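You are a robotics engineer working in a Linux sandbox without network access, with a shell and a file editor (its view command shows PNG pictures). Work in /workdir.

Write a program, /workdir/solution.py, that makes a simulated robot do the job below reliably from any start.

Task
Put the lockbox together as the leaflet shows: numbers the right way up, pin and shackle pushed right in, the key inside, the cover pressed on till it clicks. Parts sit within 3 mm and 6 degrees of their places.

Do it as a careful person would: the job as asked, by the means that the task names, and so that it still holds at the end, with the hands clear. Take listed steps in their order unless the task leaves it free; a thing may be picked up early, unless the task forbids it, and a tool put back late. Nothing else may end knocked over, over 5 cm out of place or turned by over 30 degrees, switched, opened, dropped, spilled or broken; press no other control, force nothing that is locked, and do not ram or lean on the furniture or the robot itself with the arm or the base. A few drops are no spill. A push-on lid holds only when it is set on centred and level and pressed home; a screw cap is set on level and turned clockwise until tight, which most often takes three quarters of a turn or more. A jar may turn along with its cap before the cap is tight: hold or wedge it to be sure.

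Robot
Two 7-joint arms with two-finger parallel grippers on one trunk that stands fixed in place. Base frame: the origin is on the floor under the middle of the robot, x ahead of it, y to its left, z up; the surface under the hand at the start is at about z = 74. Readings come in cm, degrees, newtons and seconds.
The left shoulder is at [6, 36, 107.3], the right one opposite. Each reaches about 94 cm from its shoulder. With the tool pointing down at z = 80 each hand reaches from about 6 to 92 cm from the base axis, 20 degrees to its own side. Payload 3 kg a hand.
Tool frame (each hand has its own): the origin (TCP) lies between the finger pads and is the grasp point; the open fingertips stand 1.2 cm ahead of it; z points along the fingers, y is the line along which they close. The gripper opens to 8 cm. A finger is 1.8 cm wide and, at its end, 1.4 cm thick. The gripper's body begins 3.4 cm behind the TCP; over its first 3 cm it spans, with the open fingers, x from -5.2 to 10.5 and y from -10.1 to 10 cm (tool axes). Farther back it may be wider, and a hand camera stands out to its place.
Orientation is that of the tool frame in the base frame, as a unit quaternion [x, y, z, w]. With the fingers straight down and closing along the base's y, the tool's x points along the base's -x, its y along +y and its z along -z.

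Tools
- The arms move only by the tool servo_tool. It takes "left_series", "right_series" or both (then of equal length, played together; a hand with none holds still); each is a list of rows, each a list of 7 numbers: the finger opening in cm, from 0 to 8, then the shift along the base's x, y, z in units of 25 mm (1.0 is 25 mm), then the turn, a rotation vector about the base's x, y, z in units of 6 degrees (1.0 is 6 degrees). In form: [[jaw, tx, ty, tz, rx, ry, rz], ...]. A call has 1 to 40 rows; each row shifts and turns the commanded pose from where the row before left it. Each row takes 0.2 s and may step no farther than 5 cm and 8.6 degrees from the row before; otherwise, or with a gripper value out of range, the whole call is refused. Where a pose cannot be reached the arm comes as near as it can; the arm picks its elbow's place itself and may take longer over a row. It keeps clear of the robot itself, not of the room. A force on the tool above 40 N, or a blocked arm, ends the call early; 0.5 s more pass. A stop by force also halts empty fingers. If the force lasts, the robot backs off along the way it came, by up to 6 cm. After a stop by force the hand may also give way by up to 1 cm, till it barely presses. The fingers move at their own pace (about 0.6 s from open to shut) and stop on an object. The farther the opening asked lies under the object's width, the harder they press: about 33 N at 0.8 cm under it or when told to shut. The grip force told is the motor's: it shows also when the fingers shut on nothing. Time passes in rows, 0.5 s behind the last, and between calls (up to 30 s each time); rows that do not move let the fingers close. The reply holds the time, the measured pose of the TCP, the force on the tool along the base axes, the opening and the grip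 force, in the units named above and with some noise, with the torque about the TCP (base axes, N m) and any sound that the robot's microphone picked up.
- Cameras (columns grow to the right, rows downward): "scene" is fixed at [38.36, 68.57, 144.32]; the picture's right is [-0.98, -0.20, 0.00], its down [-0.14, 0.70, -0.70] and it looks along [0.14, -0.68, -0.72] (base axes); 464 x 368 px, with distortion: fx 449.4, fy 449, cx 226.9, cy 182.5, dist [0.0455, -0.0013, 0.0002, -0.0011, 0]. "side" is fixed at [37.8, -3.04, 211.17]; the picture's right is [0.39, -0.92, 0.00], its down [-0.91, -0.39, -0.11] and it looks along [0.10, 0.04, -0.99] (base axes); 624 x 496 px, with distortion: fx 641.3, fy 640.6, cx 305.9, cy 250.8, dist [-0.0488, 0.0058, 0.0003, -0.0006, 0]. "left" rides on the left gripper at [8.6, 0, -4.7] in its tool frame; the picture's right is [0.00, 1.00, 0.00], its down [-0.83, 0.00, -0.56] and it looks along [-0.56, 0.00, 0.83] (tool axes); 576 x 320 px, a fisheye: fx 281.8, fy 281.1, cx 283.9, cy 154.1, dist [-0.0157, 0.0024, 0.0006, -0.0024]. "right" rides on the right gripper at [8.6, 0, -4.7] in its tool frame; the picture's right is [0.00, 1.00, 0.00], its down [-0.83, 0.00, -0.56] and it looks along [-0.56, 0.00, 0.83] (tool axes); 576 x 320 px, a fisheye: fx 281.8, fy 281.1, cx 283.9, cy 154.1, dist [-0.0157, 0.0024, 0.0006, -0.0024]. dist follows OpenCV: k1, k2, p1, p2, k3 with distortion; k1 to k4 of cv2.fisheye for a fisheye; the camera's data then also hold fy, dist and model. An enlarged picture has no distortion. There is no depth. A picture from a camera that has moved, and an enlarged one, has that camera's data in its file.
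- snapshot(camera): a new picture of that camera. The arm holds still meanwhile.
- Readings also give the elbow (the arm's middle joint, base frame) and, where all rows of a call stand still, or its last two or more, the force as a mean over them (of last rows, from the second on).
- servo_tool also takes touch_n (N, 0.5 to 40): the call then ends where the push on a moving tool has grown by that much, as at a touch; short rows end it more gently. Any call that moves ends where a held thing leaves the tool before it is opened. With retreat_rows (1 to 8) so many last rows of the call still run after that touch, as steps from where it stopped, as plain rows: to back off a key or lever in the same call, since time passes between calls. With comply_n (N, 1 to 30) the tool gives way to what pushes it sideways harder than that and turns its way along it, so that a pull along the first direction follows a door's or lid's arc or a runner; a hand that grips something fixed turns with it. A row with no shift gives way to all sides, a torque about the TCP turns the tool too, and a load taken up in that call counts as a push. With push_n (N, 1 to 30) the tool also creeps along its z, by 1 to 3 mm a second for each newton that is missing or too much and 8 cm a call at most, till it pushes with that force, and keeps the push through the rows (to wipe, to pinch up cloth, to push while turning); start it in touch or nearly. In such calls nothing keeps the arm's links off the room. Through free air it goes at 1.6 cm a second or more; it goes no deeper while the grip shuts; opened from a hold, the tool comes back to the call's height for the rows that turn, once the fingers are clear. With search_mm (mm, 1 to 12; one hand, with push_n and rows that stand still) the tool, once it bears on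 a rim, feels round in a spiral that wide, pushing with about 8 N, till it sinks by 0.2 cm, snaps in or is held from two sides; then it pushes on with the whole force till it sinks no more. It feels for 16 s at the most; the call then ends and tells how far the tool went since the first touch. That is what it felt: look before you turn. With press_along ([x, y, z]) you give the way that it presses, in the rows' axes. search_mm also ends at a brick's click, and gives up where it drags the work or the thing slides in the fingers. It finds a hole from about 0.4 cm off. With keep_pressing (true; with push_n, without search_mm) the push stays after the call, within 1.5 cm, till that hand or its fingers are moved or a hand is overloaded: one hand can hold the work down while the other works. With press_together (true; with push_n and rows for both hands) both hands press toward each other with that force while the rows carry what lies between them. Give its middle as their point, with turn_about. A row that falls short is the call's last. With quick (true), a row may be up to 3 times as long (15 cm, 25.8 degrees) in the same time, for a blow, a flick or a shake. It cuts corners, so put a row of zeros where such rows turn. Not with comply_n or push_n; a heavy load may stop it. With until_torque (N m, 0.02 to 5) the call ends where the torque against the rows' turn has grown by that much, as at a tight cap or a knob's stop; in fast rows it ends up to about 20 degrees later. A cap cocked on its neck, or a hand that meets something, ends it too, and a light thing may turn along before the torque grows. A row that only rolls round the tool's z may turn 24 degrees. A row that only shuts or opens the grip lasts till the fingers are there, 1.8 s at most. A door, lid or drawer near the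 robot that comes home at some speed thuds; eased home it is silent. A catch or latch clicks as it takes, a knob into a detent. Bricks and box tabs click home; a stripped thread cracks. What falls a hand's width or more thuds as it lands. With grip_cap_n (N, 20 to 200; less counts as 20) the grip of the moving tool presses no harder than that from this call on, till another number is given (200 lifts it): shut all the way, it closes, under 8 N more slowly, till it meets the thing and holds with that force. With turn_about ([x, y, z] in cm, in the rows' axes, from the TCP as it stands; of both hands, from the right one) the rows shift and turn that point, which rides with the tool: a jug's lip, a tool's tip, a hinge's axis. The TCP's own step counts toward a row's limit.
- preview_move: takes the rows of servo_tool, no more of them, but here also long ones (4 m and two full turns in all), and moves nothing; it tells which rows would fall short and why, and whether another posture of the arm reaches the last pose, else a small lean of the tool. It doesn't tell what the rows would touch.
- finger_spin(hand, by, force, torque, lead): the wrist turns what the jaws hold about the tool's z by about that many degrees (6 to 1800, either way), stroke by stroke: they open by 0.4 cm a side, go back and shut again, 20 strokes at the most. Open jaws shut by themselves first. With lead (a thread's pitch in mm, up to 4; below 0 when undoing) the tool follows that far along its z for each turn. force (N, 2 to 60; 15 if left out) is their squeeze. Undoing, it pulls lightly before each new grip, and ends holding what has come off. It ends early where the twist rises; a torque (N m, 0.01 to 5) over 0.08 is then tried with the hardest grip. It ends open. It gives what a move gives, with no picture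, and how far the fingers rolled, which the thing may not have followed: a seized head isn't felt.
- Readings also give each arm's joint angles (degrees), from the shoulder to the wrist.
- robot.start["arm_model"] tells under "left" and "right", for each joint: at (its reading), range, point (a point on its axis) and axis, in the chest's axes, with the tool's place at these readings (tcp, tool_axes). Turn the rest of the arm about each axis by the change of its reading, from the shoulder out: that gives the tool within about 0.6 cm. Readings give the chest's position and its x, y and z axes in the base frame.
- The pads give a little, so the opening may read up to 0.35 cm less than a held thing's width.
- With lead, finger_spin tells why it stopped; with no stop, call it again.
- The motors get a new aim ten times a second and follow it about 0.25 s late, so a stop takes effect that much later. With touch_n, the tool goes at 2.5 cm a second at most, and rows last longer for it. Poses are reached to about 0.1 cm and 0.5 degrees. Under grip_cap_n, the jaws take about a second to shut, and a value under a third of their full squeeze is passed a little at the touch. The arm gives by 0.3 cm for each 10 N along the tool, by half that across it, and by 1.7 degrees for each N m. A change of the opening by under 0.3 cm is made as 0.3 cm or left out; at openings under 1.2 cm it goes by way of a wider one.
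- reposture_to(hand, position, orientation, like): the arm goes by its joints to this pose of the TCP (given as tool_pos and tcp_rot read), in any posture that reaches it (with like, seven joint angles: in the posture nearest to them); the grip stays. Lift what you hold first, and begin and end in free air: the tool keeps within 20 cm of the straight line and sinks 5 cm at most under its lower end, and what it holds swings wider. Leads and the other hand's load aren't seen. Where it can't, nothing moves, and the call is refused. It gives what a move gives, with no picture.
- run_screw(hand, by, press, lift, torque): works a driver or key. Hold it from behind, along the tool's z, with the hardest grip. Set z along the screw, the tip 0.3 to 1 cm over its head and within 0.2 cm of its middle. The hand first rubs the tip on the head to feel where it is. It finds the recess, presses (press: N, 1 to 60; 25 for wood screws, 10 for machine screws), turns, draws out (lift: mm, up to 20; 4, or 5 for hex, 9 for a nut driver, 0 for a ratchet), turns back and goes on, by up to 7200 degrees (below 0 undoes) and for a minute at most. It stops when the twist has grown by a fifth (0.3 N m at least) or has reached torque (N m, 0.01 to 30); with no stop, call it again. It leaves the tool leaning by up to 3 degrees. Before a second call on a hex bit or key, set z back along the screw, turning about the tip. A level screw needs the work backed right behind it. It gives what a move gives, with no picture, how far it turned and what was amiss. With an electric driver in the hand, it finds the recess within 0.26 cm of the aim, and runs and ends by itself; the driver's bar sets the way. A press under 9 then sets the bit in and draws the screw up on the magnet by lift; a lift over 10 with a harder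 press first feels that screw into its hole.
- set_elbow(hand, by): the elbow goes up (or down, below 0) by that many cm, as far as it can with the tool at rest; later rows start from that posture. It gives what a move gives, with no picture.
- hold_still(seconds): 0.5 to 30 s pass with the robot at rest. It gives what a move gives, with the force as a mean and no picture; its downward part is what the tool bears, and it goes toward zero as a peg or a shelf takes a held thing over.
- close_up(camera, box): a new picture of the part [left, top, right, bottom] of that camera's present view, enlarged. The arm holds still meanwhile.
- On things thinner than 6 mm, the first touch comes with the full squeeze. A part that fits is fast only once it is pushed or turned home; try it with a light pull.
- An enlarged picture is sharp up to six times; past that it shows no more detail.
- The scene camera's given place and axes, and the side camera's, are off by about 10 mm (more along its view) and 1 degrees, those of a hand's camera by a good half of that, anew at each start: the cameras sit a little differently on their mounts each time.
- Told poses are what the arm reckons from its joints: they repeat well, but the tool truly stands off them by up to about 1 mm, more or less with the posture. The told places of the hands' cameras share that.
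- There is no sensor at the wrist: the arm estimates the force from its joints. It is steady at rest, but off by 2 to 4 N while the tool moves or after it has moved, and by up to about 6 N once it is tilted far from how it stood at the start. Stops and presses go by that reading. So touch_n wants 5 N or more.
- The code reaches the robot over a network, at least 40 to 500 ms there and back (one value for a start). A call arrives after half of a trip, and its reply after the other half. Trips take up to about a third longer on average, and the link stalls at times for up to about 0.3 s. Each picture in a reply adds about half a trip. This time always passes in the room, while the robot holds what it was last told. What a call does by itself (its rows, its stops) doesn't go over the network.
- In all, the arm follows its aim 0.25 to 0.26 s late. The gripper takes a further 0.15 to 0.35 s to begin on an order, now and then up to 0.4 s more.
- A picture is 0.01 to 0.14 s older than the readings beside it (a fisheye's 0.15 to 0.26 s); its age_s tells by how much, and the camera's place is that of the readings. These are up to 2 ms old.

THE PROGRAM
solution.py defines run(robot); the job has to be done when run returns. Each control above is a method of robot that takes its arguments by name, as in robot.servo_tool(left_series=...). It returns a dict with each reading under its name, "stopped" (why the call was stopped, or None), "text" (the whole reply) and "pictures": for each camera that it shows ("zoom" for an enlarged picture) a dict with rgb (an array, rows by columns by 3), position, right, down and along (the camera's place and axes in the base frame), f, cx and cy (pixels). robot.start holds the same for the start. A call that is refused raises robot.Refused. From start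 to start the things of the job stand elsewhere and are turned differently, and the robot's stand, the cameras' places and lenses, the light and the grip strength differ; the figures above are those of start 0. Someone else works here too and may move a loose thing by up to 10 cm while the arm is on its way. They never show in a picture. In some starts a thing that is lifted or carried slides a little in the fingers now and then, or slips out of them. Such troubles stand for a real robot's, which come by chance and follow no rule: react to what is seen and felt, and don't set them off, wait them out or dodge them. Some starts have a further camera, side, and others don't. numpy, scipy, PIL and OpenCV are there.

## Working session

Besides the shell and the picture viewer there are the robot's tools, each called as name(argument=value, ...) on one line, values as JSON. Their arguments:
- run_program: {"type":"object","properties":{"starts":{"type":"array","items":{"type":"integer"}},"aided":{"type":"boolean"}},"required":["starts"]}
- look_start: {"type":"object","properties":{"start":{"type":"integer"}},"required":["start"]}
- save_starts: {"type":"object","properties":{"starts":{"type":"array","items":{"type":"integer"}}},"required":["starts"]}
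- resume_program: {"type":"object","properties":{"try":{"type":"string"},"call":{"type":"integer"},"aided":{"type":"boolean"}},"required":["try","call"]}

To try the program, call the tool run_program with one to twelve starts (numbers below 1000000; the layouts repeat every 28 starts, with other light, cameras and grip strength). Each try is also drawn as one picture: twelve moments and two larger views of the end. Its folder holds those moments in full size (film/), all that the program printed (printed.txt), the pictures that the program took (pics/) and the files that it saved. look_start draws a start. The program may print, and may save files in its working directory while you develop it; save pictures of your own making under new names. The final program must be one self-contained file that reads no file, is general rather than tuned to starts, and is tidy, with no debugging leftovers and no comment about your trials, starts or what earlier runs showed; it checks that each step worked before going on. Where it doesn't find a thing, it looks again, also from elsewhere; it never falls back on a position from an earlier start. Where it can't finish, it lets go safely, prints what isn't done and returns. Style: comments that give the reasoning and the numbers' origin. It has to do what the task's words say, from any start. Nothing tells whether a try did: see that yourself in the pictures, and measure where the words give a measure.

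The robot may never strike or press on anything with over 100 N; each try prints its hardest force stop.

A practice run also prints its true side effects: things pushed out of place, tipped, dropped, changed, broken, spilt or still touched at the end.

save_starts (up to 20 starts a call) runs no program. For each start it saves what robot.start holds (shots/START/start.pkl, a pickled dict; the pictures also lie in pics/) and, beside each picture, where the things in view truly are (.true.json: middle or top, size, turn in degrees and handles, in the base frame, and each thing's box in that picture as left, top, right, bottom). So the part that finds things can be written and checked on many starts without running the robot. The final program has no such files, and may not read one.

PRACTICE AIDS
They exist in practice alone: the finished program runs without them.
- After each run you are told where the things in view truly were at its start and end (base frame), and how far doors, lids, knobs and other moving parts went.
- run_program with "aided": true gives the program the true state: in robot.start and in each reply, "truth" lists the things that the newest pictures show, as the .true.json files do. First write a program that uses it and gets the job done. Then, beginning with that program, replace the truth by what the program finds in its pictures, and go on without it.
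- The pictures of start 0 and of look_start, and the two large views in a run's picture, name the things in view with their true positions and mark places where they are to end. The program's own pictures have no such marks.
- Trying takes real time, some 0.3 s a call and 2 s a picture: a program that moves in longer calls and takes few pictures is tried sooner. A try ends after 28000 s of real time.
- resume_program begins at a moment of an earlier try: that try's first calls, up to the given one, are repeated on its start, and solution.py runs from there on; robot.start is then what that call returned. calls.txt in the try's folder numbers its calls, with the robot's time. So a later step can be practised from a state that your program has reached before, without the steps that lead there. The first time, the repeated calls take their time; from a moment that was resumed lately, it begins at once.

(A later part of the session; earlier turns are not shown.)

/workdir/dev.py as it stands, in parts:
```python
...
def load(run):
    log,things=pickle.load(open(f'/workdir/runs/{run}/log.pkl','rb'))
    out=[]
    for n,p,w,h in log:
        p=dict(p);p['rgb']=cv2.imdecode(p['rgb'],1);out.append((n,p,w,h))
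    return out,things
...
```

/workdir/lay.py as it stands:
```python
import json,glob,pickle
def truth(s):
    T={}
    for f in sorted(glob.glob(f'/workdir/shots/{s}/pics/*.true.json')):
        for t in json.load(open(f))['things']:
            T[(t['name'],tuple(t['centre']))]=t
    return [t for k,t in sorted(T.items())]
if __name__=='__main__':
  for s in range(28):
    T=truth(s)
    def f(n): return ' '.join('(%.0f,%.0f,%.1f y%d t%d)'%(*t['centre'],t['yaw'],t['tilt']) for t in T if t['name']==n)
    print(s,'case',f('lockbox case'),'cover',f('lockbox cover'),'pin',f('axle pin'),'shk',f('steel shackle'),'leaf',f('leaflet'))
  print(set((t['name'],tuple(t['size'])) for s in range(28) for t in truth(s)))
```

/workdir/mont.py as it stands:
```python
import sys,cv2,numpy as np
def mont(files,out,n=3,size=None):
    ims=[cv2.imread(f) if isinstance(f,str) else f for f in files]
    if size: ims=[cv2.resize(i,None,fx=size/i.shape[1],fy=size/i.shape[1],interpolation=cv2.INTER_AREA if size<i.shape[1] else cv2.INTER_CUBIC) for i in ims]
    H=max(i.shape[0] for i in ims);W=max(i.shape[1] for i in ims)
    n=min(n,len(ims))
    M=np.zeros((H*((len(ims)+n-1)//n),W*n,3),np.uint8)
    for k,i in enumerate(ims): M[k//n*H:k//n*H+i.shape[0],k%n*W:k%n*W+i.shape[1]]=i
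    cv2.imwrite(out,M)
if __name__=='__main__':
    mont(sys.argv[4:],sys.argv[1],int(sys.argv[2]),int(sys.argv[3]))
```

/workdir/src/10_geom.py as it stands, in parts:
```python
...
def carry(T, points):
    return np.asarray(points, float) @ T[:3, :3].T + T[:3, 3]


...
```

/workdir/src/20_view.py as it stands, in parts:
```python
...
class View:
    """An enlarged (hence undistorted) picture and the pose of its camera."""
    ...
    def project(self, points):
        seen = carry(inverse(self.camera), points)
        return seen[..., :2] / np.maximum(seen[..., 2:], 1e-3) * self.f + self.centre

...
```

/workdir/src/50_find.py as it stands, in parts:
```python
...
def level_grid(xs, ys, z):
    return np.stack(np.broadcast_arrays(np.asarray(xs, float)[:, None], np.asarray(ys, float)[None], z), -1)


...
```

run_program(starts=[13])

```text
start 13: the program ran to its end; ended at 3304 s after 2139 calls; force stops 1, the hardest at 40 N; side effects: none; picture: runs/029_start13/film.png
truly, at the start (base frame, cm): lockbox case middle [68.3, -3.0, 75.9], turned -90.0 degrees; number wheel middle [58.7, -12.7, 75.5], turned 133.0 degrees; number wheel middle [57.0, -2.3, 75.5], turned 152.0 degrees; number wheel middle [56.2, -7.4, 75.5], turned 60.0 degrees; axle pin middle [53.6, -36.8, 74.5], turned -8.0 degrees; steel shackle middle [77.2, -21.5, 76.2], turned -75.0 degrees; door key middle [49.9, 0.3, 74.5], turned -60.0 degrees; lockbox cover middle [53.0, 20.0, 76.5], turned -108.0 degrees; cover rest block middle [53.0, 20.0, 75.2], turned -108.0 degrees; wheel holder middle [56.0, -25.0, 74.8], turned -90.0 degrees; shackle block middle [76.0, -21.8, 74.9], turned -75.0 degrees; leaflet middle [94.2, 0.5, 87.3], turned -92.0 degrees
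truly, at the end (base frame, cm): lockbox case middle [40.2, 2.0, 75.9], turned 1.0 degrees; number wheel middle [42.0, 0.5, 76.6], turned 91.0 degrees; number wheel middle [52.5, -2.8, 74.7], turned 141.0 degrees; number wheel middle [38.4, 2.2, 76.9], turned 1.0 degrees; axle pin middle [53.6, -36.8, 74.5], turned -8.0 degrees; steel shackle middle [77.2, -21.5, 76.2], turned -75.0 degrees; door key middle [49.8, 0.2, 74.5], turned -64.0 degrees; lockbox cover middle [52.1, 37.9, 75.2], turned 28.0 degrees; wheel holder middle [56.0, -25.0, 74.8], turned -90.0 degrees; cover rest block middle [53.0, 20.0, 75.2], turned -108.0 degrees
2.9] 131, right arm, cost 0.5 (grip 0 lean 0) -> [50. -8.] 131
[1783]   measure wheel 0.12 [-0.44  0.06  0.    9.65]
the wheel isn't where it was seen; looking again
[1824] SURVEY case(40.1 2.1 0) cover(51.6 37.2 27) key(49.7 0.2 -63) pin(53.4 -36.9 -7) shackle(77.4 -21.5 -75)
[1866] SURVEY case(40.1 2.0 0) cover(51.6 37.2 27) key(49.7 0.1 -63) pin(53.4 -37.0 -7) shackle(77.4 -21.5 -75)
[1872]   measure cover 0.97 [ 0.06 -0.05 -0.   -0.15 -1.5  -0.08]
[1876]   measure cover 0.93 [ 0.04 -0.    0.02 -0.11  0.51  0.07]
[1880]   lowered [ 0.02  0.02 -0.07] [1.2 0.  0.3]
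[1882]   taken, width 1.26
[1887]   lowered [-0.02 -0.07  0.25] [ 0.8 -0.8  4. ]
[1901]    preview left hand would fall short: row 8 (row 8: joint 1 at its end (1 is at the shoulder); short by 2.6 cm and 0.0 degrees; another posture of the arm reaches the last pose)
[1929] SURVEY case(40.0 2.1 0) cover(39.9 33.9 28) key(49.7 0.2 -68) pin(53.4 -36.9 -7) shackle(77.4 -21.5 -75) wheel(52.5 -2.9 131)
[1929] PLAN wheel 2 : wheel at [52.5 -2.9] 131, right arm, cost 0.5 (grip 0 lean 0) -> [50. -8.] 131
[1934]   measure wheel 0.22 [0.45 0.19 0.   6.82]
the wheel isn't where it was seen; looking again
[1975] SURVEY case(40.1 2.1 0) cover(39.9 33.8 28) key(49.7 0.1 -63) pin(53.4 -36.9 -7) shackle(77.3 -21.5 -75)
[2015] SURVEY case(40.1 2.0 0) cover(39.9 33.8 28) key(49.7 0.1 -63) pin(53.4 -37.0 -7) shackle(77.4 -21.5 -75)
[2024]   measure cover 0.97 [ 0.07 -0.03 -0.07 -0.17 -2.21 -0.11]
[2028]   measure cover 0.93 [ 0.04  0.01  0.04 -0.16  0.42  0.16]
[2031]   lowered [-0.01 -0.02  0.06] [-0.1 -0.5  0.8]
[2035]   taken, width 1.26
[2040]   lowered [ 0.01 -0.04  0.18] [ 1.  -1.1  3.2]
[2053]    preview left hand would fall short: row 9 (row 9: joint 1 at its end (1 is at the shoulder); short by 2.6 cm and 0.0 degrees; another posture of the arm reaches the last pose)
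[2080] SURVEY case(40.0 2.1 0) cover(51.9 38.0 28) key(49.7 0.2 -68) pin(53.4 -36.9 -7) shackle(77.3 -21.4 -75) wheel(52.6 -18.1 94) wheel(52.5 -2.9 132)
[2080] PLAN wheel 2 : wheel at [52.5 -2.9] 132, right arm, cost 0.5 (grip 0 lean 0) -> [50. -8.] 132
[2085]   measure wheel 0.12 [-0.46  0.06  0.    7.77]
the wheel isn't where it was seen; looking again
[2129] SURVEY case(40.1 2.1 0) cover(51.7 38.0 28) key(49.7 0.1 -63) pin(53.4 -36.9 -7) shackle(77.4 -21.5 -75) wheel(86.9 21.8 85)
[2129] PLAN wheel 2 : none
there is no way to get at the wheel 2; looking again
not done: wheel 2, wheel 3, pin, shackle, key, cover
[2139] real 1397s pics 333
```

```bash
cd /workdir && head -100 runs/029_start13/printed.txt | cut -c1-200; wc -l src/10_geom.py
```

```text
[15] cal left 1.00 [-0.45 -0.51 -0.39  0.12  0.39 -0.15]
[24] cal right 0.91 [ 0.27  0.6   0.53 -0.31 -0.37 -0.12]
[65]    stop stopped in row 16 (right hand): the force on the tool passed its limit at 40 N (the readin []
[68] table 73.893 [ 1.6  0.  -0.2]
[68] SURVEY case(68.2 -3.0 -89) cover(52.8 20.0 -107) key(49.8 0.3 -60) pin(53.4 -37.0 -7) shackle(77.4 -21.5 -75) wheel(58.5 -12.8 132) wheel(56.8 -2.3 152) wheel(56.1 -7.3 60)
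[68] PLAN wheel 1 : case at [68.2 -3. ] -89, right arm, cost 0.6 (grip 0 lean 0) -> [40.  2.] 0
[73]   measure case 0.95 [ 0.08 -0.    0.   -0.09]
[77]   measure case 1.00 [ 0.   -0.03  0.01 -0.02]
[81]   lowered [ 0.03  0.13 -0.03] [ 1.4  0.  -0.7]
[85]   taken, width 7.81
[90]    stop stopped in row 18 (right hand): the force on the tool changed by as much as was asked; the []
[90]   lowered [0.01 0.   0.11] [ 1.4  0.1 -7.3]
[94] PLAN wheel 1 : wheel at [ 58.5 -12.8] 132, right arm, cost 0.2 (grip 0 lean 0) 
[99]   measure wheel 0.98 [-0.22 -0.1  -0.02 -0.17]
[99]   digits 0.79
[99] PLAN wheel 1 : wheel at [ 58.7 -12.8] 132, right arm, cost 0.2 (grip 0 lean 0) 
[103]   measure wheel 0.90 [-0.05  0.03  0.    0.07]
[107]   lowered [ 0.01  0.04 -0.01] [ 1.7  0.6 -1.4]
[110]   taken, width 2.95
[115]   held wheel 0.58 [ 0.1   0.01 -0.16 -0.    0.56  0.16]
[116]   measure case 1.00 [ 0.04 -0.03 -0.01  0.26]
[119]    stop stopped in row 9 (right hand): the force on the tool changed by as much as was asked; the  []
the right hand was stopped on its way down (stopped in row 9 (right hand): the force on the tool changed by as much as was asked; the commanded pose now lies on the row's line, as far along as the too
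[124]    stop stopped in row 18 (right hand): the force on the tool changed by as much as was asked; the []
[124]   lowered [ 0.06 -0.05  0.18] [1.4 0.4 0.1]
[170] SURVEY case(40.1 2.1 0) cover(52.8 20.0 -107) key(49.7 0.2 -60) pin(53.4 -36.9 -7) shackle(77.4 -21.5 -75) wheel(56.8 -2.3 152) wheel(56.2 -7.4 62) wheel(58.8 -12.5 133)
[170] PLAN wheel 1 : wheel at [ 58.8 -12.5] 133, right arm, cost 0.2 (grip 0 lean 0) 
[175]   measure wheel 0.98 [ 0.04 -0.05 -0.01 -0.56]
[175]   digits 0.77
[175] PLAN wheel 1 : wheel at [ 58.9 -12.4] 132, right arm, cost 0.2 (grip 0 lean 0) 
[179]   measure wheel 0.90 [ 0.03 -0.03  0.   -0.01]
[183]   lowered [ 0.04 -0.01 -0.  ] [-0.2 -0.7  1.3]
[187]   taken, width 2.95
[189]    stop stopped in row 31 (right hand): the held thing left the tool; the commanded pose is now th []
the right hand didn't get where it was sent (stopped in row 31 (right hand): the held thing left the tool; the commanded pose is now the measured one); looking again
[231] SURVEY case(40.0 2.1 0) cover(52.8 20.0 -107) key(49.7 0.3 -59) pin(53.4 -36.9 -7) shackle(77.3 -21.5 -75) wheel(56.8 -2.3 151) wheel(56.1 -7.4 60) wheel(52.0 -18.1 93)
[231] PLAN wheel 1 : wheel at [56.1 -7.4] 60, left arm, cost 0.4 (grip 0 lean 0) 
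[239]   measure wheel 0.74 [ 0.11 -0.06  0.01  0.24]
[239]   digits 0.56
[239] PLAN wheel 1 : wheel at [56.2 -7.3] 61, left arm, cost 0.4 (grip 0 lean 0) 
[243]   measure wheel 0.52 [0.02 0.02 0.   0.28]
[245]   lowered [-0.05  0.01 -0.03] [1.5 1.1 0.9]
[249]   taken, width 2.99
[254]   held wheel 0.52 [ 0.11  0.01 -0.09 -0.   -0.34  0.24]
[255]   measure case 0.96 [ 0.11 -0.03  0.11  0.02]
[258]   lowered [-0.02 -0.03 -0.02] [2.  0.9 0.9]
[267] REVIEW done: 1
[267] PLAN wheel 2 : wheel at [56.8 -2.3] 151, right arm, cost 0.2 (grip 0 lean 0) 
[276]   measure wheel 0.97 [-0.28  0.03 -0.02  0.02]
[276]   digits 0.73
[276] PLAN wheel 2 : wheel at [57.  -2.5] 152, right arm, cost 0.2 (grip 0 lean 0) 
[280]   measure wheel 0.85 [-0.01 -0.   -0.   -0.01]
[284]   lowered [ 0.01 -0.03  0.01] [0.6 0.  1.4]
[286]   taken, width 2.95
[291]   held wheel 0.60 [-0.26 -0.01 -0.02  0.   -0.44 -0.  ]
[292]   measure case 0.98 [-0.11 -0.11 -0.02 -0.03]
[296]    stop stopped in row 9 (right hand): the force on the tool changed by as much as was asked; the  []
the right hand was stopped on its way down (stopped in row 9 (right hand): the force on the tool changed by as much as was asked; the commanded pose now lies on the row's line, as far along as the too
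[301]   lowered [-0.03  0.11  0.08] [-0.1 -0.3 -1.1]
[347] SURVEY case(40.0 2.1 0) cover(52.8 20.0 -107) key(49.8 0.3 -61) pin(53.4 -36.9 -7) shackle(77.3 -21.5 -75) wheel(57.2 -1.9 152)
[347] PLAN wheel 2 : wheel at [57.2 -1.9] 152, right arm, cost 0.2 (grip 0 lean 0) 
[352]   measure wheel 0.98 [-0.03  0.02 -0.02 -0.25]
[352]   digits 0.81
[352] PLAN wheel 2 : wheel at [57.3 -2. ] 152, right arm, cost 0.2 (grip 0 lean 0) 
[356]   measure wheel 0.88 [ 0.03  0.01 -0.03 -0.02]
[360]   lowered [ 0.03  0.02 -0.03] [1.1 0.  1. ]
[362]   taken, width 2.95
[367]   held wheel 0.65 [ 0.06  0.   -0.04 -0.   -0.33 -0.13]
[368]   measure case 0.98 [ 0.27 -0.1   0.03 -0.01]
[372]    stop stopped in row 8 (right hand): the force on the tool changed by as much as was asked; the  []
the right hand was stopped on its way down (stopped in row 8 (right hand): the force on the tool changed by as much as was asked; the commanded pose now lies on the row's line, as far along as the too
[377]    stop stopped in row 19 (right hand): the force on the tool changed by as much as was asked; the []
[377]   lowered [ 0.04 -0.01  0.07] [1.2 1.1 0. ]
[423] SURVEY case(40.1 2.0 0) cover(52.8 20.0 -107) key(49.7 0.2 -60) pin(53.4 -37.0 -7) shackle(77.4 -21.5 -75) wheel(57.3 -1.9 152)
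[423] PLAN wheel 2 : wheel at [57.3 -1.9] 152, left arm, cost 0.3 (grip 0 lean 0) 
[431]   measure wheel 0.81 [-0.13 -0.08  0.01  0.47]
[431]   digits 0.54
[431] PLAN wheel 2 : wheel at [57.5 -1.8] 153, left arm, cost 0.3 (grip 0 lean 0) 
[435]   measure wheel 0.83 [ 0.09  0.07  0.01 -0.27]
[439]   measure wheel 0.51 [ 0.1  -0.01  0.01  1.75]
[443]   lowered [ 0.1   0.05 -0.03] [0.8 1.1 1.4]
[445]   taken, width 2.95
[450]   held wheel 0.55 [ 0.09  0.01 -0.09 -0.   -0.43  1.05]
[451]   measure case 0.98 [0.07 0.01 0.09 0.01]
[455]    stop stopped in row 9 (left hand): the force on the tool changed by as much as was asked; the c []
the left hand was stopped on its way down (stopped in row 9 (left hand): the force on the tool changed by as much as was asked; the commanded pose now lies on the row's line, as far along as the tool 
[460]    stop stopped in row 18 (left hand): the force on the tool changed by as much as was asked; the  []
[460]   lowered [-0.03  0.1   0.14] [1.4 0.5 0.3]
[473]    preview left hand would fall short: row 8 (row 8: joint 1 at its end (1 is at the shoulder); short by 2.6 cm and 0.0 degrees; another posture of the arm reaches the last pose)
[496] SURVEY case(40.0 2.1 0) cover(52.8 20.0 -107) key(49.7 0.3 -60) pin(53.5 -36.9 -7) shackle(77.4 -21.5 -75) wheel(57.2 -1.7 155) wheel(52.6 -18.1 95)
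[496] PLAN wheel 2 : wheel at [57.2 -1.7] 155, left arm, cost 0.3 (grip 0 lean 0) 
[504]   measure wheel 0.87 [-0.09 -0.06  0.01 -0.56]
[504]   digits 0.68
[504] PLAN wheel 2 : wheel at [57.3 -1.7] 154, left arm, cost 0.3 (grip 0 lean 0) 
[506]   measure wheel 0.53 [-0.07 -0.03  0.01  1.53]
[510]   lowered [ 0.02 -0.07  0.  ] [1.2 0.2 1.2]
[514]   taken, width 2.95
[519]   held wheel 0.69 [ 0.14  0.   -0.08 -0.    0.15  1.04]
[520]   measure case 0.98 [ 0.14 -0.03  0.14  0.03]
[524]    stop stopped in row 10 (left hand): the force on the tool changed by as much as was asked; the  []
74 src/10_geom.py
```

```bash
cd /workdir && R=runs/029_start13; python3 mont.py v/m.png 5 384 $R/n{099,103,115,116,239,243,254,255,267,291,292,367,368,450,451}_*.jpg; grep -n -A1 -E "^ *(119|296|372|65)\b" $R/calls.txt | cut -c1-250
```

```text
65:65 74.3 s servo_tool
66-66 75.6 s servo_tool
--
119:119 168.7 s servo_tool
120-120 168.8 s preview_move
--
296:296 440.9 s servo_tool
297-297 441.1 s preview_move
--
372:372 558.9 s servo_tool
373-373 559.1 s preview_move
```

View /workdir/v/m.png

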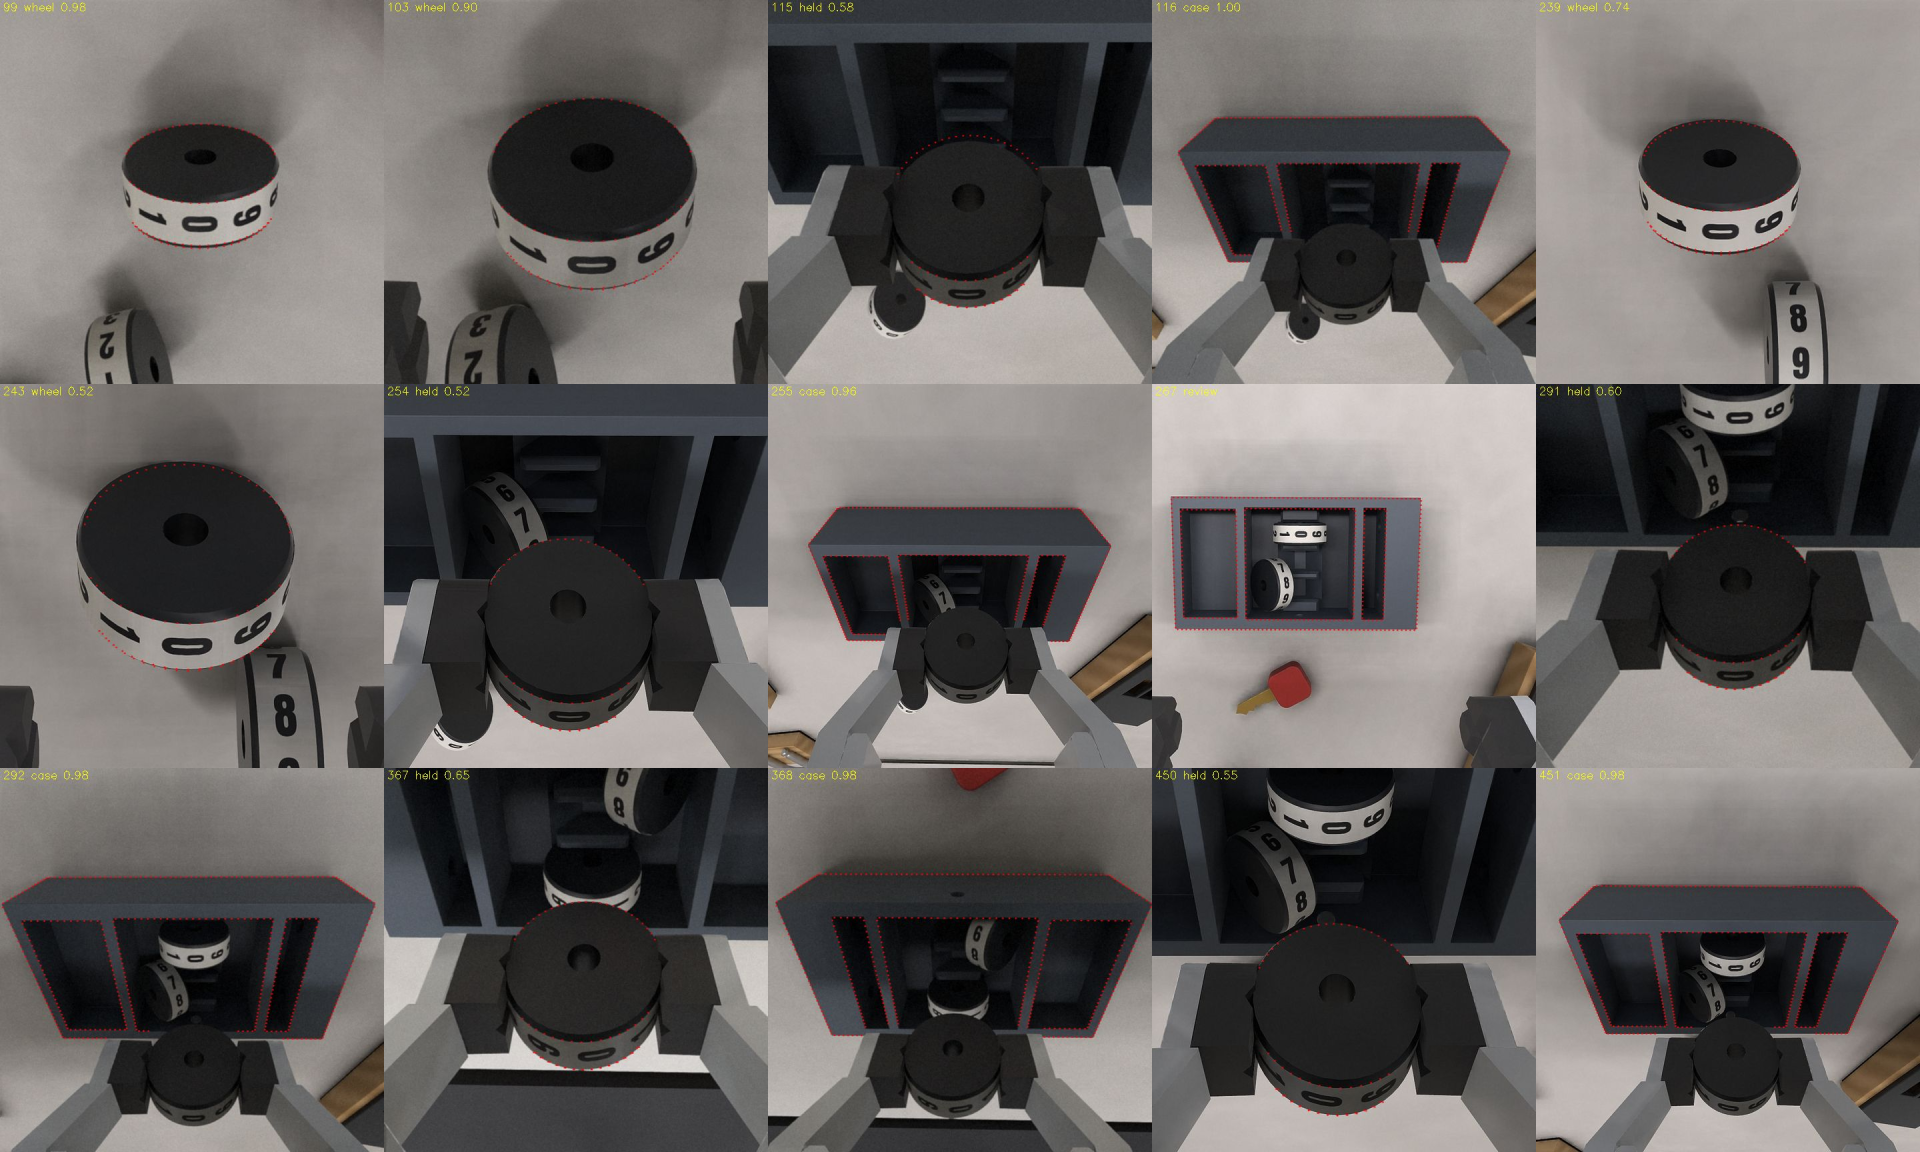

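```bash
cd /workdir && grep -c taken runs/029_start13/printed.txt; grep -E "left the tool|held |taken" runs/029_start13/printed.txt | cut -c1-110 | head -60; grep -l "left the tool" runs/*/printed.txt
```

```text
19
[85]   taken, width 7.81
[110]   taken, width 2.95
[115]   held wheel 0.58 [ 0.1   0.01 -0.16 -0.    0.56  0.16]
[187]   taken, width 2.95
[189]    stop stopped in row 31 (right hand): the held thing left the tool; the commanded pose is now th []
the right hand didn't get where it was sent (stopped in row 31 (right hand): the held thing left the tool; the
[249]   taken, width 2.99
[254]   held wheel 0.52 [ 0.11  0.01 -0.09 -0.   -0.34  0.24]
[286]   taken, width 2.95
[291]   held wheel 0.60 [-0.26 -0.01 -0.02  0.   -0.44 -0.  ]
[362]   taken, width 2.95
[367]   held wheel 0.65 [ 0.06  0.   -0.04 -0.   -0.33 -0.13]
[445]   taken, width 2.95
[450]   held wheel 0.55 [ 0.09  0.01 -0.09 -0.   -0.43  1.05]
[514]   taken, width 2.95
[519]   held wheel 0.69 [ 0.14  0.   -0.08 -0.    0.15  1.04]
[590]   taken, width 2.95
[595]   held wheel 0.65 [ 0.02 -0.   -0.01  0.   -0.3   0.01]
[663]   taken, width 2.95
[668]   held wheel 0.47 [-0.1  -0.   -0.14  0.    0.11 -0.17]
[742]   taken, width 2.95
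[747]   held wheel 0.67 [ 0.11  0.   -0.07 -0.    0.15  0.92]
[818]   taken, width 2.95
[820]    stop stopped in row 7 (left hand): the held thing left the tool; the commanded pose is now the  []
the left hand didn't get where it was sent (stopped in row 7 (left hand): the held thing left the tool; the co
[885]   taken, width 2.99
[890]   held wheel 0.56 [ 0.2   0.01 -0.11 -0.   -0.21  0.56]
[952]    stop stopped in row 5 (right hand): the held thing left the tool; the commanded pose is now the []
the right hand didn't get where it was sent (stopped in row 5 (right hand): the held thing left the tool; the 
[1056]   taken, width 1.26
[1328]   taken, width 1.26
[1479]   taken, width 1.26
[1736]   taken, width 1.26
[1738]    stop stopped in row 9 (left hand): the held thing left the tool; the commanded pose is now the  []
the left hand didn't get where it was sent (stopped in row 9 (left hand): the held thing left the tool; the co
[1882]   taken, width 1.26
[2035]   taken, width 1.26
runs/011_start13/printed.txt
runs/017_start13/printed.txt
runs/029_start13/printed.txt
```

```bash
cd /workdir && awk 'NR>135 && NR<215' runs/029_start13/printed.txt | cut -c1-210; grep -A3 "^\[1738" runs/029_start13/printed.txt | cut -c1-200;  grep -B8 "^\[1738" runs/029_start13/printed.txt | cut -c1-200
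```

```text
[732]   measure wheel 0.83 [-0.06 -0.12  0.01 -0.13]
[732]   digits 0.61
[732] PLAN wheel 2 : wheel at [57.  -2.7] 156, left arm, cost 1.8 (grip 0 lean 0) 
[736]   measure wheel 0.60 [ 0.   -0.    0.03  0.66]
[740]   lowered [0.01 0.14 0.01] [-0.7 -1.   1.4]
[742]   taken, width 2.95
[747]   held wheel 0.67 [ 0.11  0.   -0.07 -0.    0.15  0.92]
[748]   measure case 0.98 [ 0.14 -0.    0.11  0.06]
[751]    stop stopped in row 9 (left hand): the force on the tool changed by as much as was asked; the c []
the left hand was stopped on its way down (stopped in row 9 (left hand): the force on the tool changed by as much as was asked; the commanded pose now lies on the row's line, as far along as the tool got); look
[756]    stop stopped in row 18 (left hand): the force on the tool changed by as much as was asked; the  []
[756]   lowered [-0.09 -0.    0.12] [-0.4 -0.6  1.3]
[799] SURVEY case(40.1 2.1 0) cover(52.8 20.0 -107) key(49.8 0.3 -59) pin(53.4 -36.9 -7) shackle(77.4 -21.5 -75) wheel(56.9 -2.7 157)
[799] PLAN wheel 2 : wheel at [56.9 -2.7] 157, left arm, cost 1.8 (grip 0 lean 0) 
[808]   measure wheel 0.81 [ 0.   -0.05  0.01  0.82]
[808]   digits 0.75
[808] PLAN wheel 2 : wheel at [56.9 -2.7] 157, left arm, cost 1.8 (grip 0 lean 0) 
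[812]   measure wheel 0.59 [ 0.   -0.    0.01  1.07]
[816]   lowered [-0.05 -0.01 -0.  ] [-0.2  1.6  2.3]
[818]   taken, width 2.95
[820]    stop stopped in row 7 (left hand): the held thing left the tool; the commanded pose is now the  []
the left hand didn't get where it was sent (stopped in row 7 (left hand): the held thing left the tool; the commanded pose is now the measured one); looking again
[861] SURVEY case(40.1 2.0 0) cover(52.8 20.0 -107) key(49.7 0.2 -59) pin(53.4 -37.0 -7) shackle(77.4 -21.5 -75) wheel(54.8 -1.8 3)
[861] PLAN wheel 2 : wheel at [54.8 -1.8] 3, left arm, cost 1.8 (grip 0 lean 0) 
[870]   measure wheel 0.74 [0.13 0.03 0.01 0.94]
[870]   digits -0.09
[870] PLAN wheel 2 : wheel at [54.9 -1.8] -175, left arm, cost 1.8 (grip 0 lean 0) 
[874]   measure wheel 0.76 [ 0.14  0.05  0.01 -0.07]
[878]   measure wheel 0.49 [0.04 0.02 0.01 1.08]
[882]   lowered [ 0.02 -0.03  0.03] [-0.8  1.3  1. ]
[885]   taken, width 2.99
[890]   held wheel 0.56 [ 0.2   0.01 -0.11 -0.   -0.21  0.56]
[891]   measure case 1.00 [0.05 0.   0.11 0.04]
[895]    stop stopped in row 9 (left hand): the force on the tool changed by as much as was asked; the c []
the left hand was stopped on its way down (stopped in row 9 (left hand): the force on the tool changed by as much as was asked; the commanded pose now lies on the row's line, as far along as the tool got); look
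[899]    stop stopped in row 18 (left hand): the force on the tool changed by as much as was asked; the  []
[899]   lowered [0.02 0.03 0.16] [-1.3  0.1  1.6]
[914]    preview left hand would fall short: row 9 (row 9: joint 1 at its end (1 is at the shoulder); short by 2.6 cm and 0.0 degrees; another posture of the arm reaches the last pose)
[939] SURVEY case(40.1 2.1 0) cover(52.8 20.0 -107) key(49.7 0.3 -59) pin(53.4 -36.9 -7) shackle(77.3 -21.4 -75) wheel(54.6 -1.6 5)
[939] PLAN wheel 2 : wheel at [54.6 -1.6] 5, right arm, cost 0.6 (grip 0 lean 0) -> [50. -8.] 5
[944]   measure wheel 0.98 [ 0.03 -0.06 -0.   -0.3 ]
[944]   digits -0.63
[944] PLAN wheel 2 : wheel at [54.6 -1.7] -175, right arm, cost 0.6 (grip 0 lean 0) -> [50. -8.] -175
[946]   measure wheel 0.86 [ 0.04  0.   -0.01 -0.09]
[950]   lowered [-0.04 -0.01  0.01] [1.7 0.4 0.6]
[952]    stop stopped in row 5 (right hand): the held thing left the tool; the commanded pose is now the []
the right hand didn't get where it was sent (stopped in row 5 (right hand): the held thing left the tool; the commanded pose is now the measured one); looking again
[995] SURVEY case(40.1 2.1 0) cover(52.8 20.0 -107) key(49.7 0.2 -63) pin(53.4 -36.9 -7) shackle(77.4 -21.5 -75)
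[1035] SURVEY case(40.1 2.0 0) cover(52.8 20.0 -107) key(49.7 0.2 -63) pin(53.4 -37.0 -7) shackle(77.3 -21.5 -75)
[1044]   measure cover 0.96 [-0.11  0.15 -0.08  0.23  0.2   0.07]
[1048]   measure cover 0.93 [ 0.04 -0.05  0.06  0.03  0.11 -0.01]
[1052]   lowered [0.02 0.04 0.  ] [-0.2  2.1  1.5]
[1056]   taken, width 1.26
[1061]    stop stopped in row 19 (left hand): the force on the tool changed by as much as was asked; the  []
[1061]   lowered [-0.01  0.01  0.28] [0.5 1.3 0.3]
[1100] SURVEY case(40.0 2.1 0) cover(41.9 32.1 132) key(49.6 0.2 -68) pin(53.5 -36.9 -7) shackle(77.3 -21.5 -75) wheel(52.4 -2.9 132)
[1100] PLAN wheel 2 : wheel at [52.4 -2.9] 132, right arm, cost 0.5 (grip 0 lean 0) -> [50. -8.] 132
[1105]   measure wheel 0.22 [ 0.6  -0.26  0.    1.41]
the wheel isn't where it was seen; looking again
[1144] SURVEY case(40.1 2.1 0) cover(41.9 32.1 132) key(49.7 0.2 -63) pin(53.4 -36.9 -7) shackle(77.4 -21.5 -75) wheel(86.9 21.3 85)
[1144] PLAN wheel 2 : none
there is no way to get at the wheel 2; looking again
[1183] SURVEY case(40.1 2.1 0) cover(41.9 32.1 132) key(49.7 0.1 -63) pin(53.4 -36.9 -7) shackle(77.4 -21.6 -75)
[1198]    preview left hand would fall short: row 8 (row 8: joint 1 at its end (1 is at the shoulder); short by 2.6 cm and 0.0 degrees; another posture of the arm reaches the last pose)
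[1226] SURVEY case(40.0 2.1 0) cover(41.9 32.0 132) key(49.6 0.2 -63) pin(53.5 -36.9 -7) shackle(77.4 -21.5 -75) wheel(52.5 -3.0 131)
[1226] PLAN wheel 2 : wheel at [52.5 -3. ] 131, right arm, cost 0.5 (grip 0 lean 0) -> [50. -8.] 131
[1231]   measure wheel 0.22 [ 0.48  0.2  -0.    5.46]
the wheel isn't where it was seen; looking again
[1273] SURVEY case(40.1 2.1 0) cover(41.9 32.1 132) key(49.7 0.2 -63) pin(53.4 -36.9 -7) shackle(77.4 -21.5 -75)
[1310] SURVEY case(40.1 2.0 0) cover(41.9 32.1 132) key(49.7 0.2 -63) pin(53.4 -37.0 -7) shackle(77.4 -21.5 -75)
[1318]   measure cover 0.99 [-0.06 -0.05  0.   -0.77  0.26  0.15]
[1320]   measure cover 0.94 [-0.05 -0.03 -0.03  0.1   0.18 -0.06]
[1324]   lowered [-0.05 -0.01 -0.05] [ 1.6 -1.   2.4]
[1328]   taken, width 1.26
[1333]   lowered [0.04 0.04 0.23] [ 0.2 -1.3  2.4]
[1347]    preview left hand would fall short: row 8 (row 8: joint 1 at its end (1 is at the shoulder); short by 2.5 cm and 0.0 degrees; another posture of the arm reaches the last pose)
[1375] SURVEY case(40.1 2.1 0) cover(57.9 35.9 11) key(49.7 0.2 -68) pin(53.4 -36.9 -7) shackle(77.4 -21.5 -75) wheel(52.5 -2.9 132)
[1375] PLAN wheel 2 : wheel at [52.5 -2.9] 132, right arm, cost 0.5 (grip 0 lean 0) -> [50. -8.] 132
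[1380]   measure wheel 0.19 [ 0.53  0.18  0.   -2.41]
[1738]    stop stopped in row 9 (left hand): the held thing left the tool; the commanded pose is now the  []
the left hand didn't get where it was sent (stopped in row 9 (left hand): the held thing left the tool; the commanded pose is now the measured one); looking again
[1751]    preview left hand would fall short: row 8 (row 8: joint 1 at its end (1 is at the shoulder); short by 2.4 cm and 0.0 degrees; another posture of the arm reaches the last pose)
[1778] SURVEY case(40.0 2.1 0) cover(51.6 37.3 27) key(49.6 0.2 -63) pin(53.5 -36.9 -7) shackle(77.4 -21.5 -75) wheel(52.5 -2.9 131)
[1638]    preview left hand would fall short: row 12 (row 12: joint 1 at its end (1 is at the shoulder); short by 3.7 cm and 0.0 degrees; another posture of the arm reaches the last pose)
the left hand finds no way; looking again
[1678] SURVEY case(40.1 2.1 0) cover(43.9 35.9 27) key(49.7 0.1 -63) pin(53.5 -37.0 -8) shackle(77.3 -21.5 -75)
[1716] SURVEY case(40.1 2.0 0) cover(43.9 35.9 27) key(49.7 0.2 -63) pin(53.4 -36.9 -7) shackle(77.4 -21.5 -75)
[1725]   measure cover 0.95 [ 0.07 -0.01 -0.04  0.4  -2.3  -0.01]
[1728]   measure cover 0.94 [ 0.03 -0.01  0.03 -0.17  0.52  0.15]
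[1732]   lowered [ 0.08 -0.05  0.01] [ 0.4 -0.7  0.3]
[1736]   taken, width 1.26
[1738]    stop stopped in row 9 (left hand): the held thing left the tool; the commanded pose is now the  []
```

```bash
cd /workdir && cat > t2.py <<'E'
from dev import *
def logs(run):
    L=pickle.load(open(f'runs/{run}/log.pkl','rb'));P=sorted(glob.glob(f'runs/{run}/pics/*_zoom.json'),key=lambda f:int(f.split('/')[-1].split('_')[0]))
    def view(no,corr):
        f=P[no-1];p=json.load(open(f));p['rgb']=cv2.imread(f[:-4]+'png')[:,:,::-1].copy();return View(p,corr)
    return L,view
if __name__=='__main__':
  L,view=logs('029_start13');print(len(glob.glob('runs/029_start13/pics/*_zoom.json')))
  e=[e for e in L if e['kind']=='review'][0];v=view(e['no'],e['corr']);C=e['C']
  ims=[]
  xs=np.arange(-4.5,4.5,.0125);ys=np.arange(-4.5,4.5,.0125)
  for z in(-1.5,-2.7):
    P=carry(C,level_grid(xs,ys,z));px=v.project(P).astype(np.float32);im=np.clip(cv2.remap(v.rgb,px[...,0],px[...,1],cv2.INTER_CUBIC)*2.,0,255).astype(np.uint8)[:,:,::-1].copy()
    for k in range(-4,5): im[int((k+4.5)/.0125),::6]=(0,255,255);im[::6,int((k+4.5)/.0125)]=(0,255,255)
    ims.append(im)
  e=[e for e in L if e['call']==116][0];v=view(e['no'],e['corr']);C=e['out']
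  im=cv2.resize(np.clip(v.rgb*3.,0,255).astype(np.uint8)[150:438,144:432,::-1],None,fx=2.5,fy=2.5,interpolation=cv2.INTER_CUBIC)
  for x in(-.9,.9,2.7):
    for z in(-1.5,-2.7):
      for y in(-.8,1.2):
        q=(v.project(carry(C,(x,y,z)))-(144,150))*2.5;cv2.circle(im,tuple(np.int32(q)),3,(0,0,255) if z>-2 else (0,255,0),-1)
  mont(ims+[im],'v/m.png',3,640)
E
python3 t2.py
```

```text
333
```

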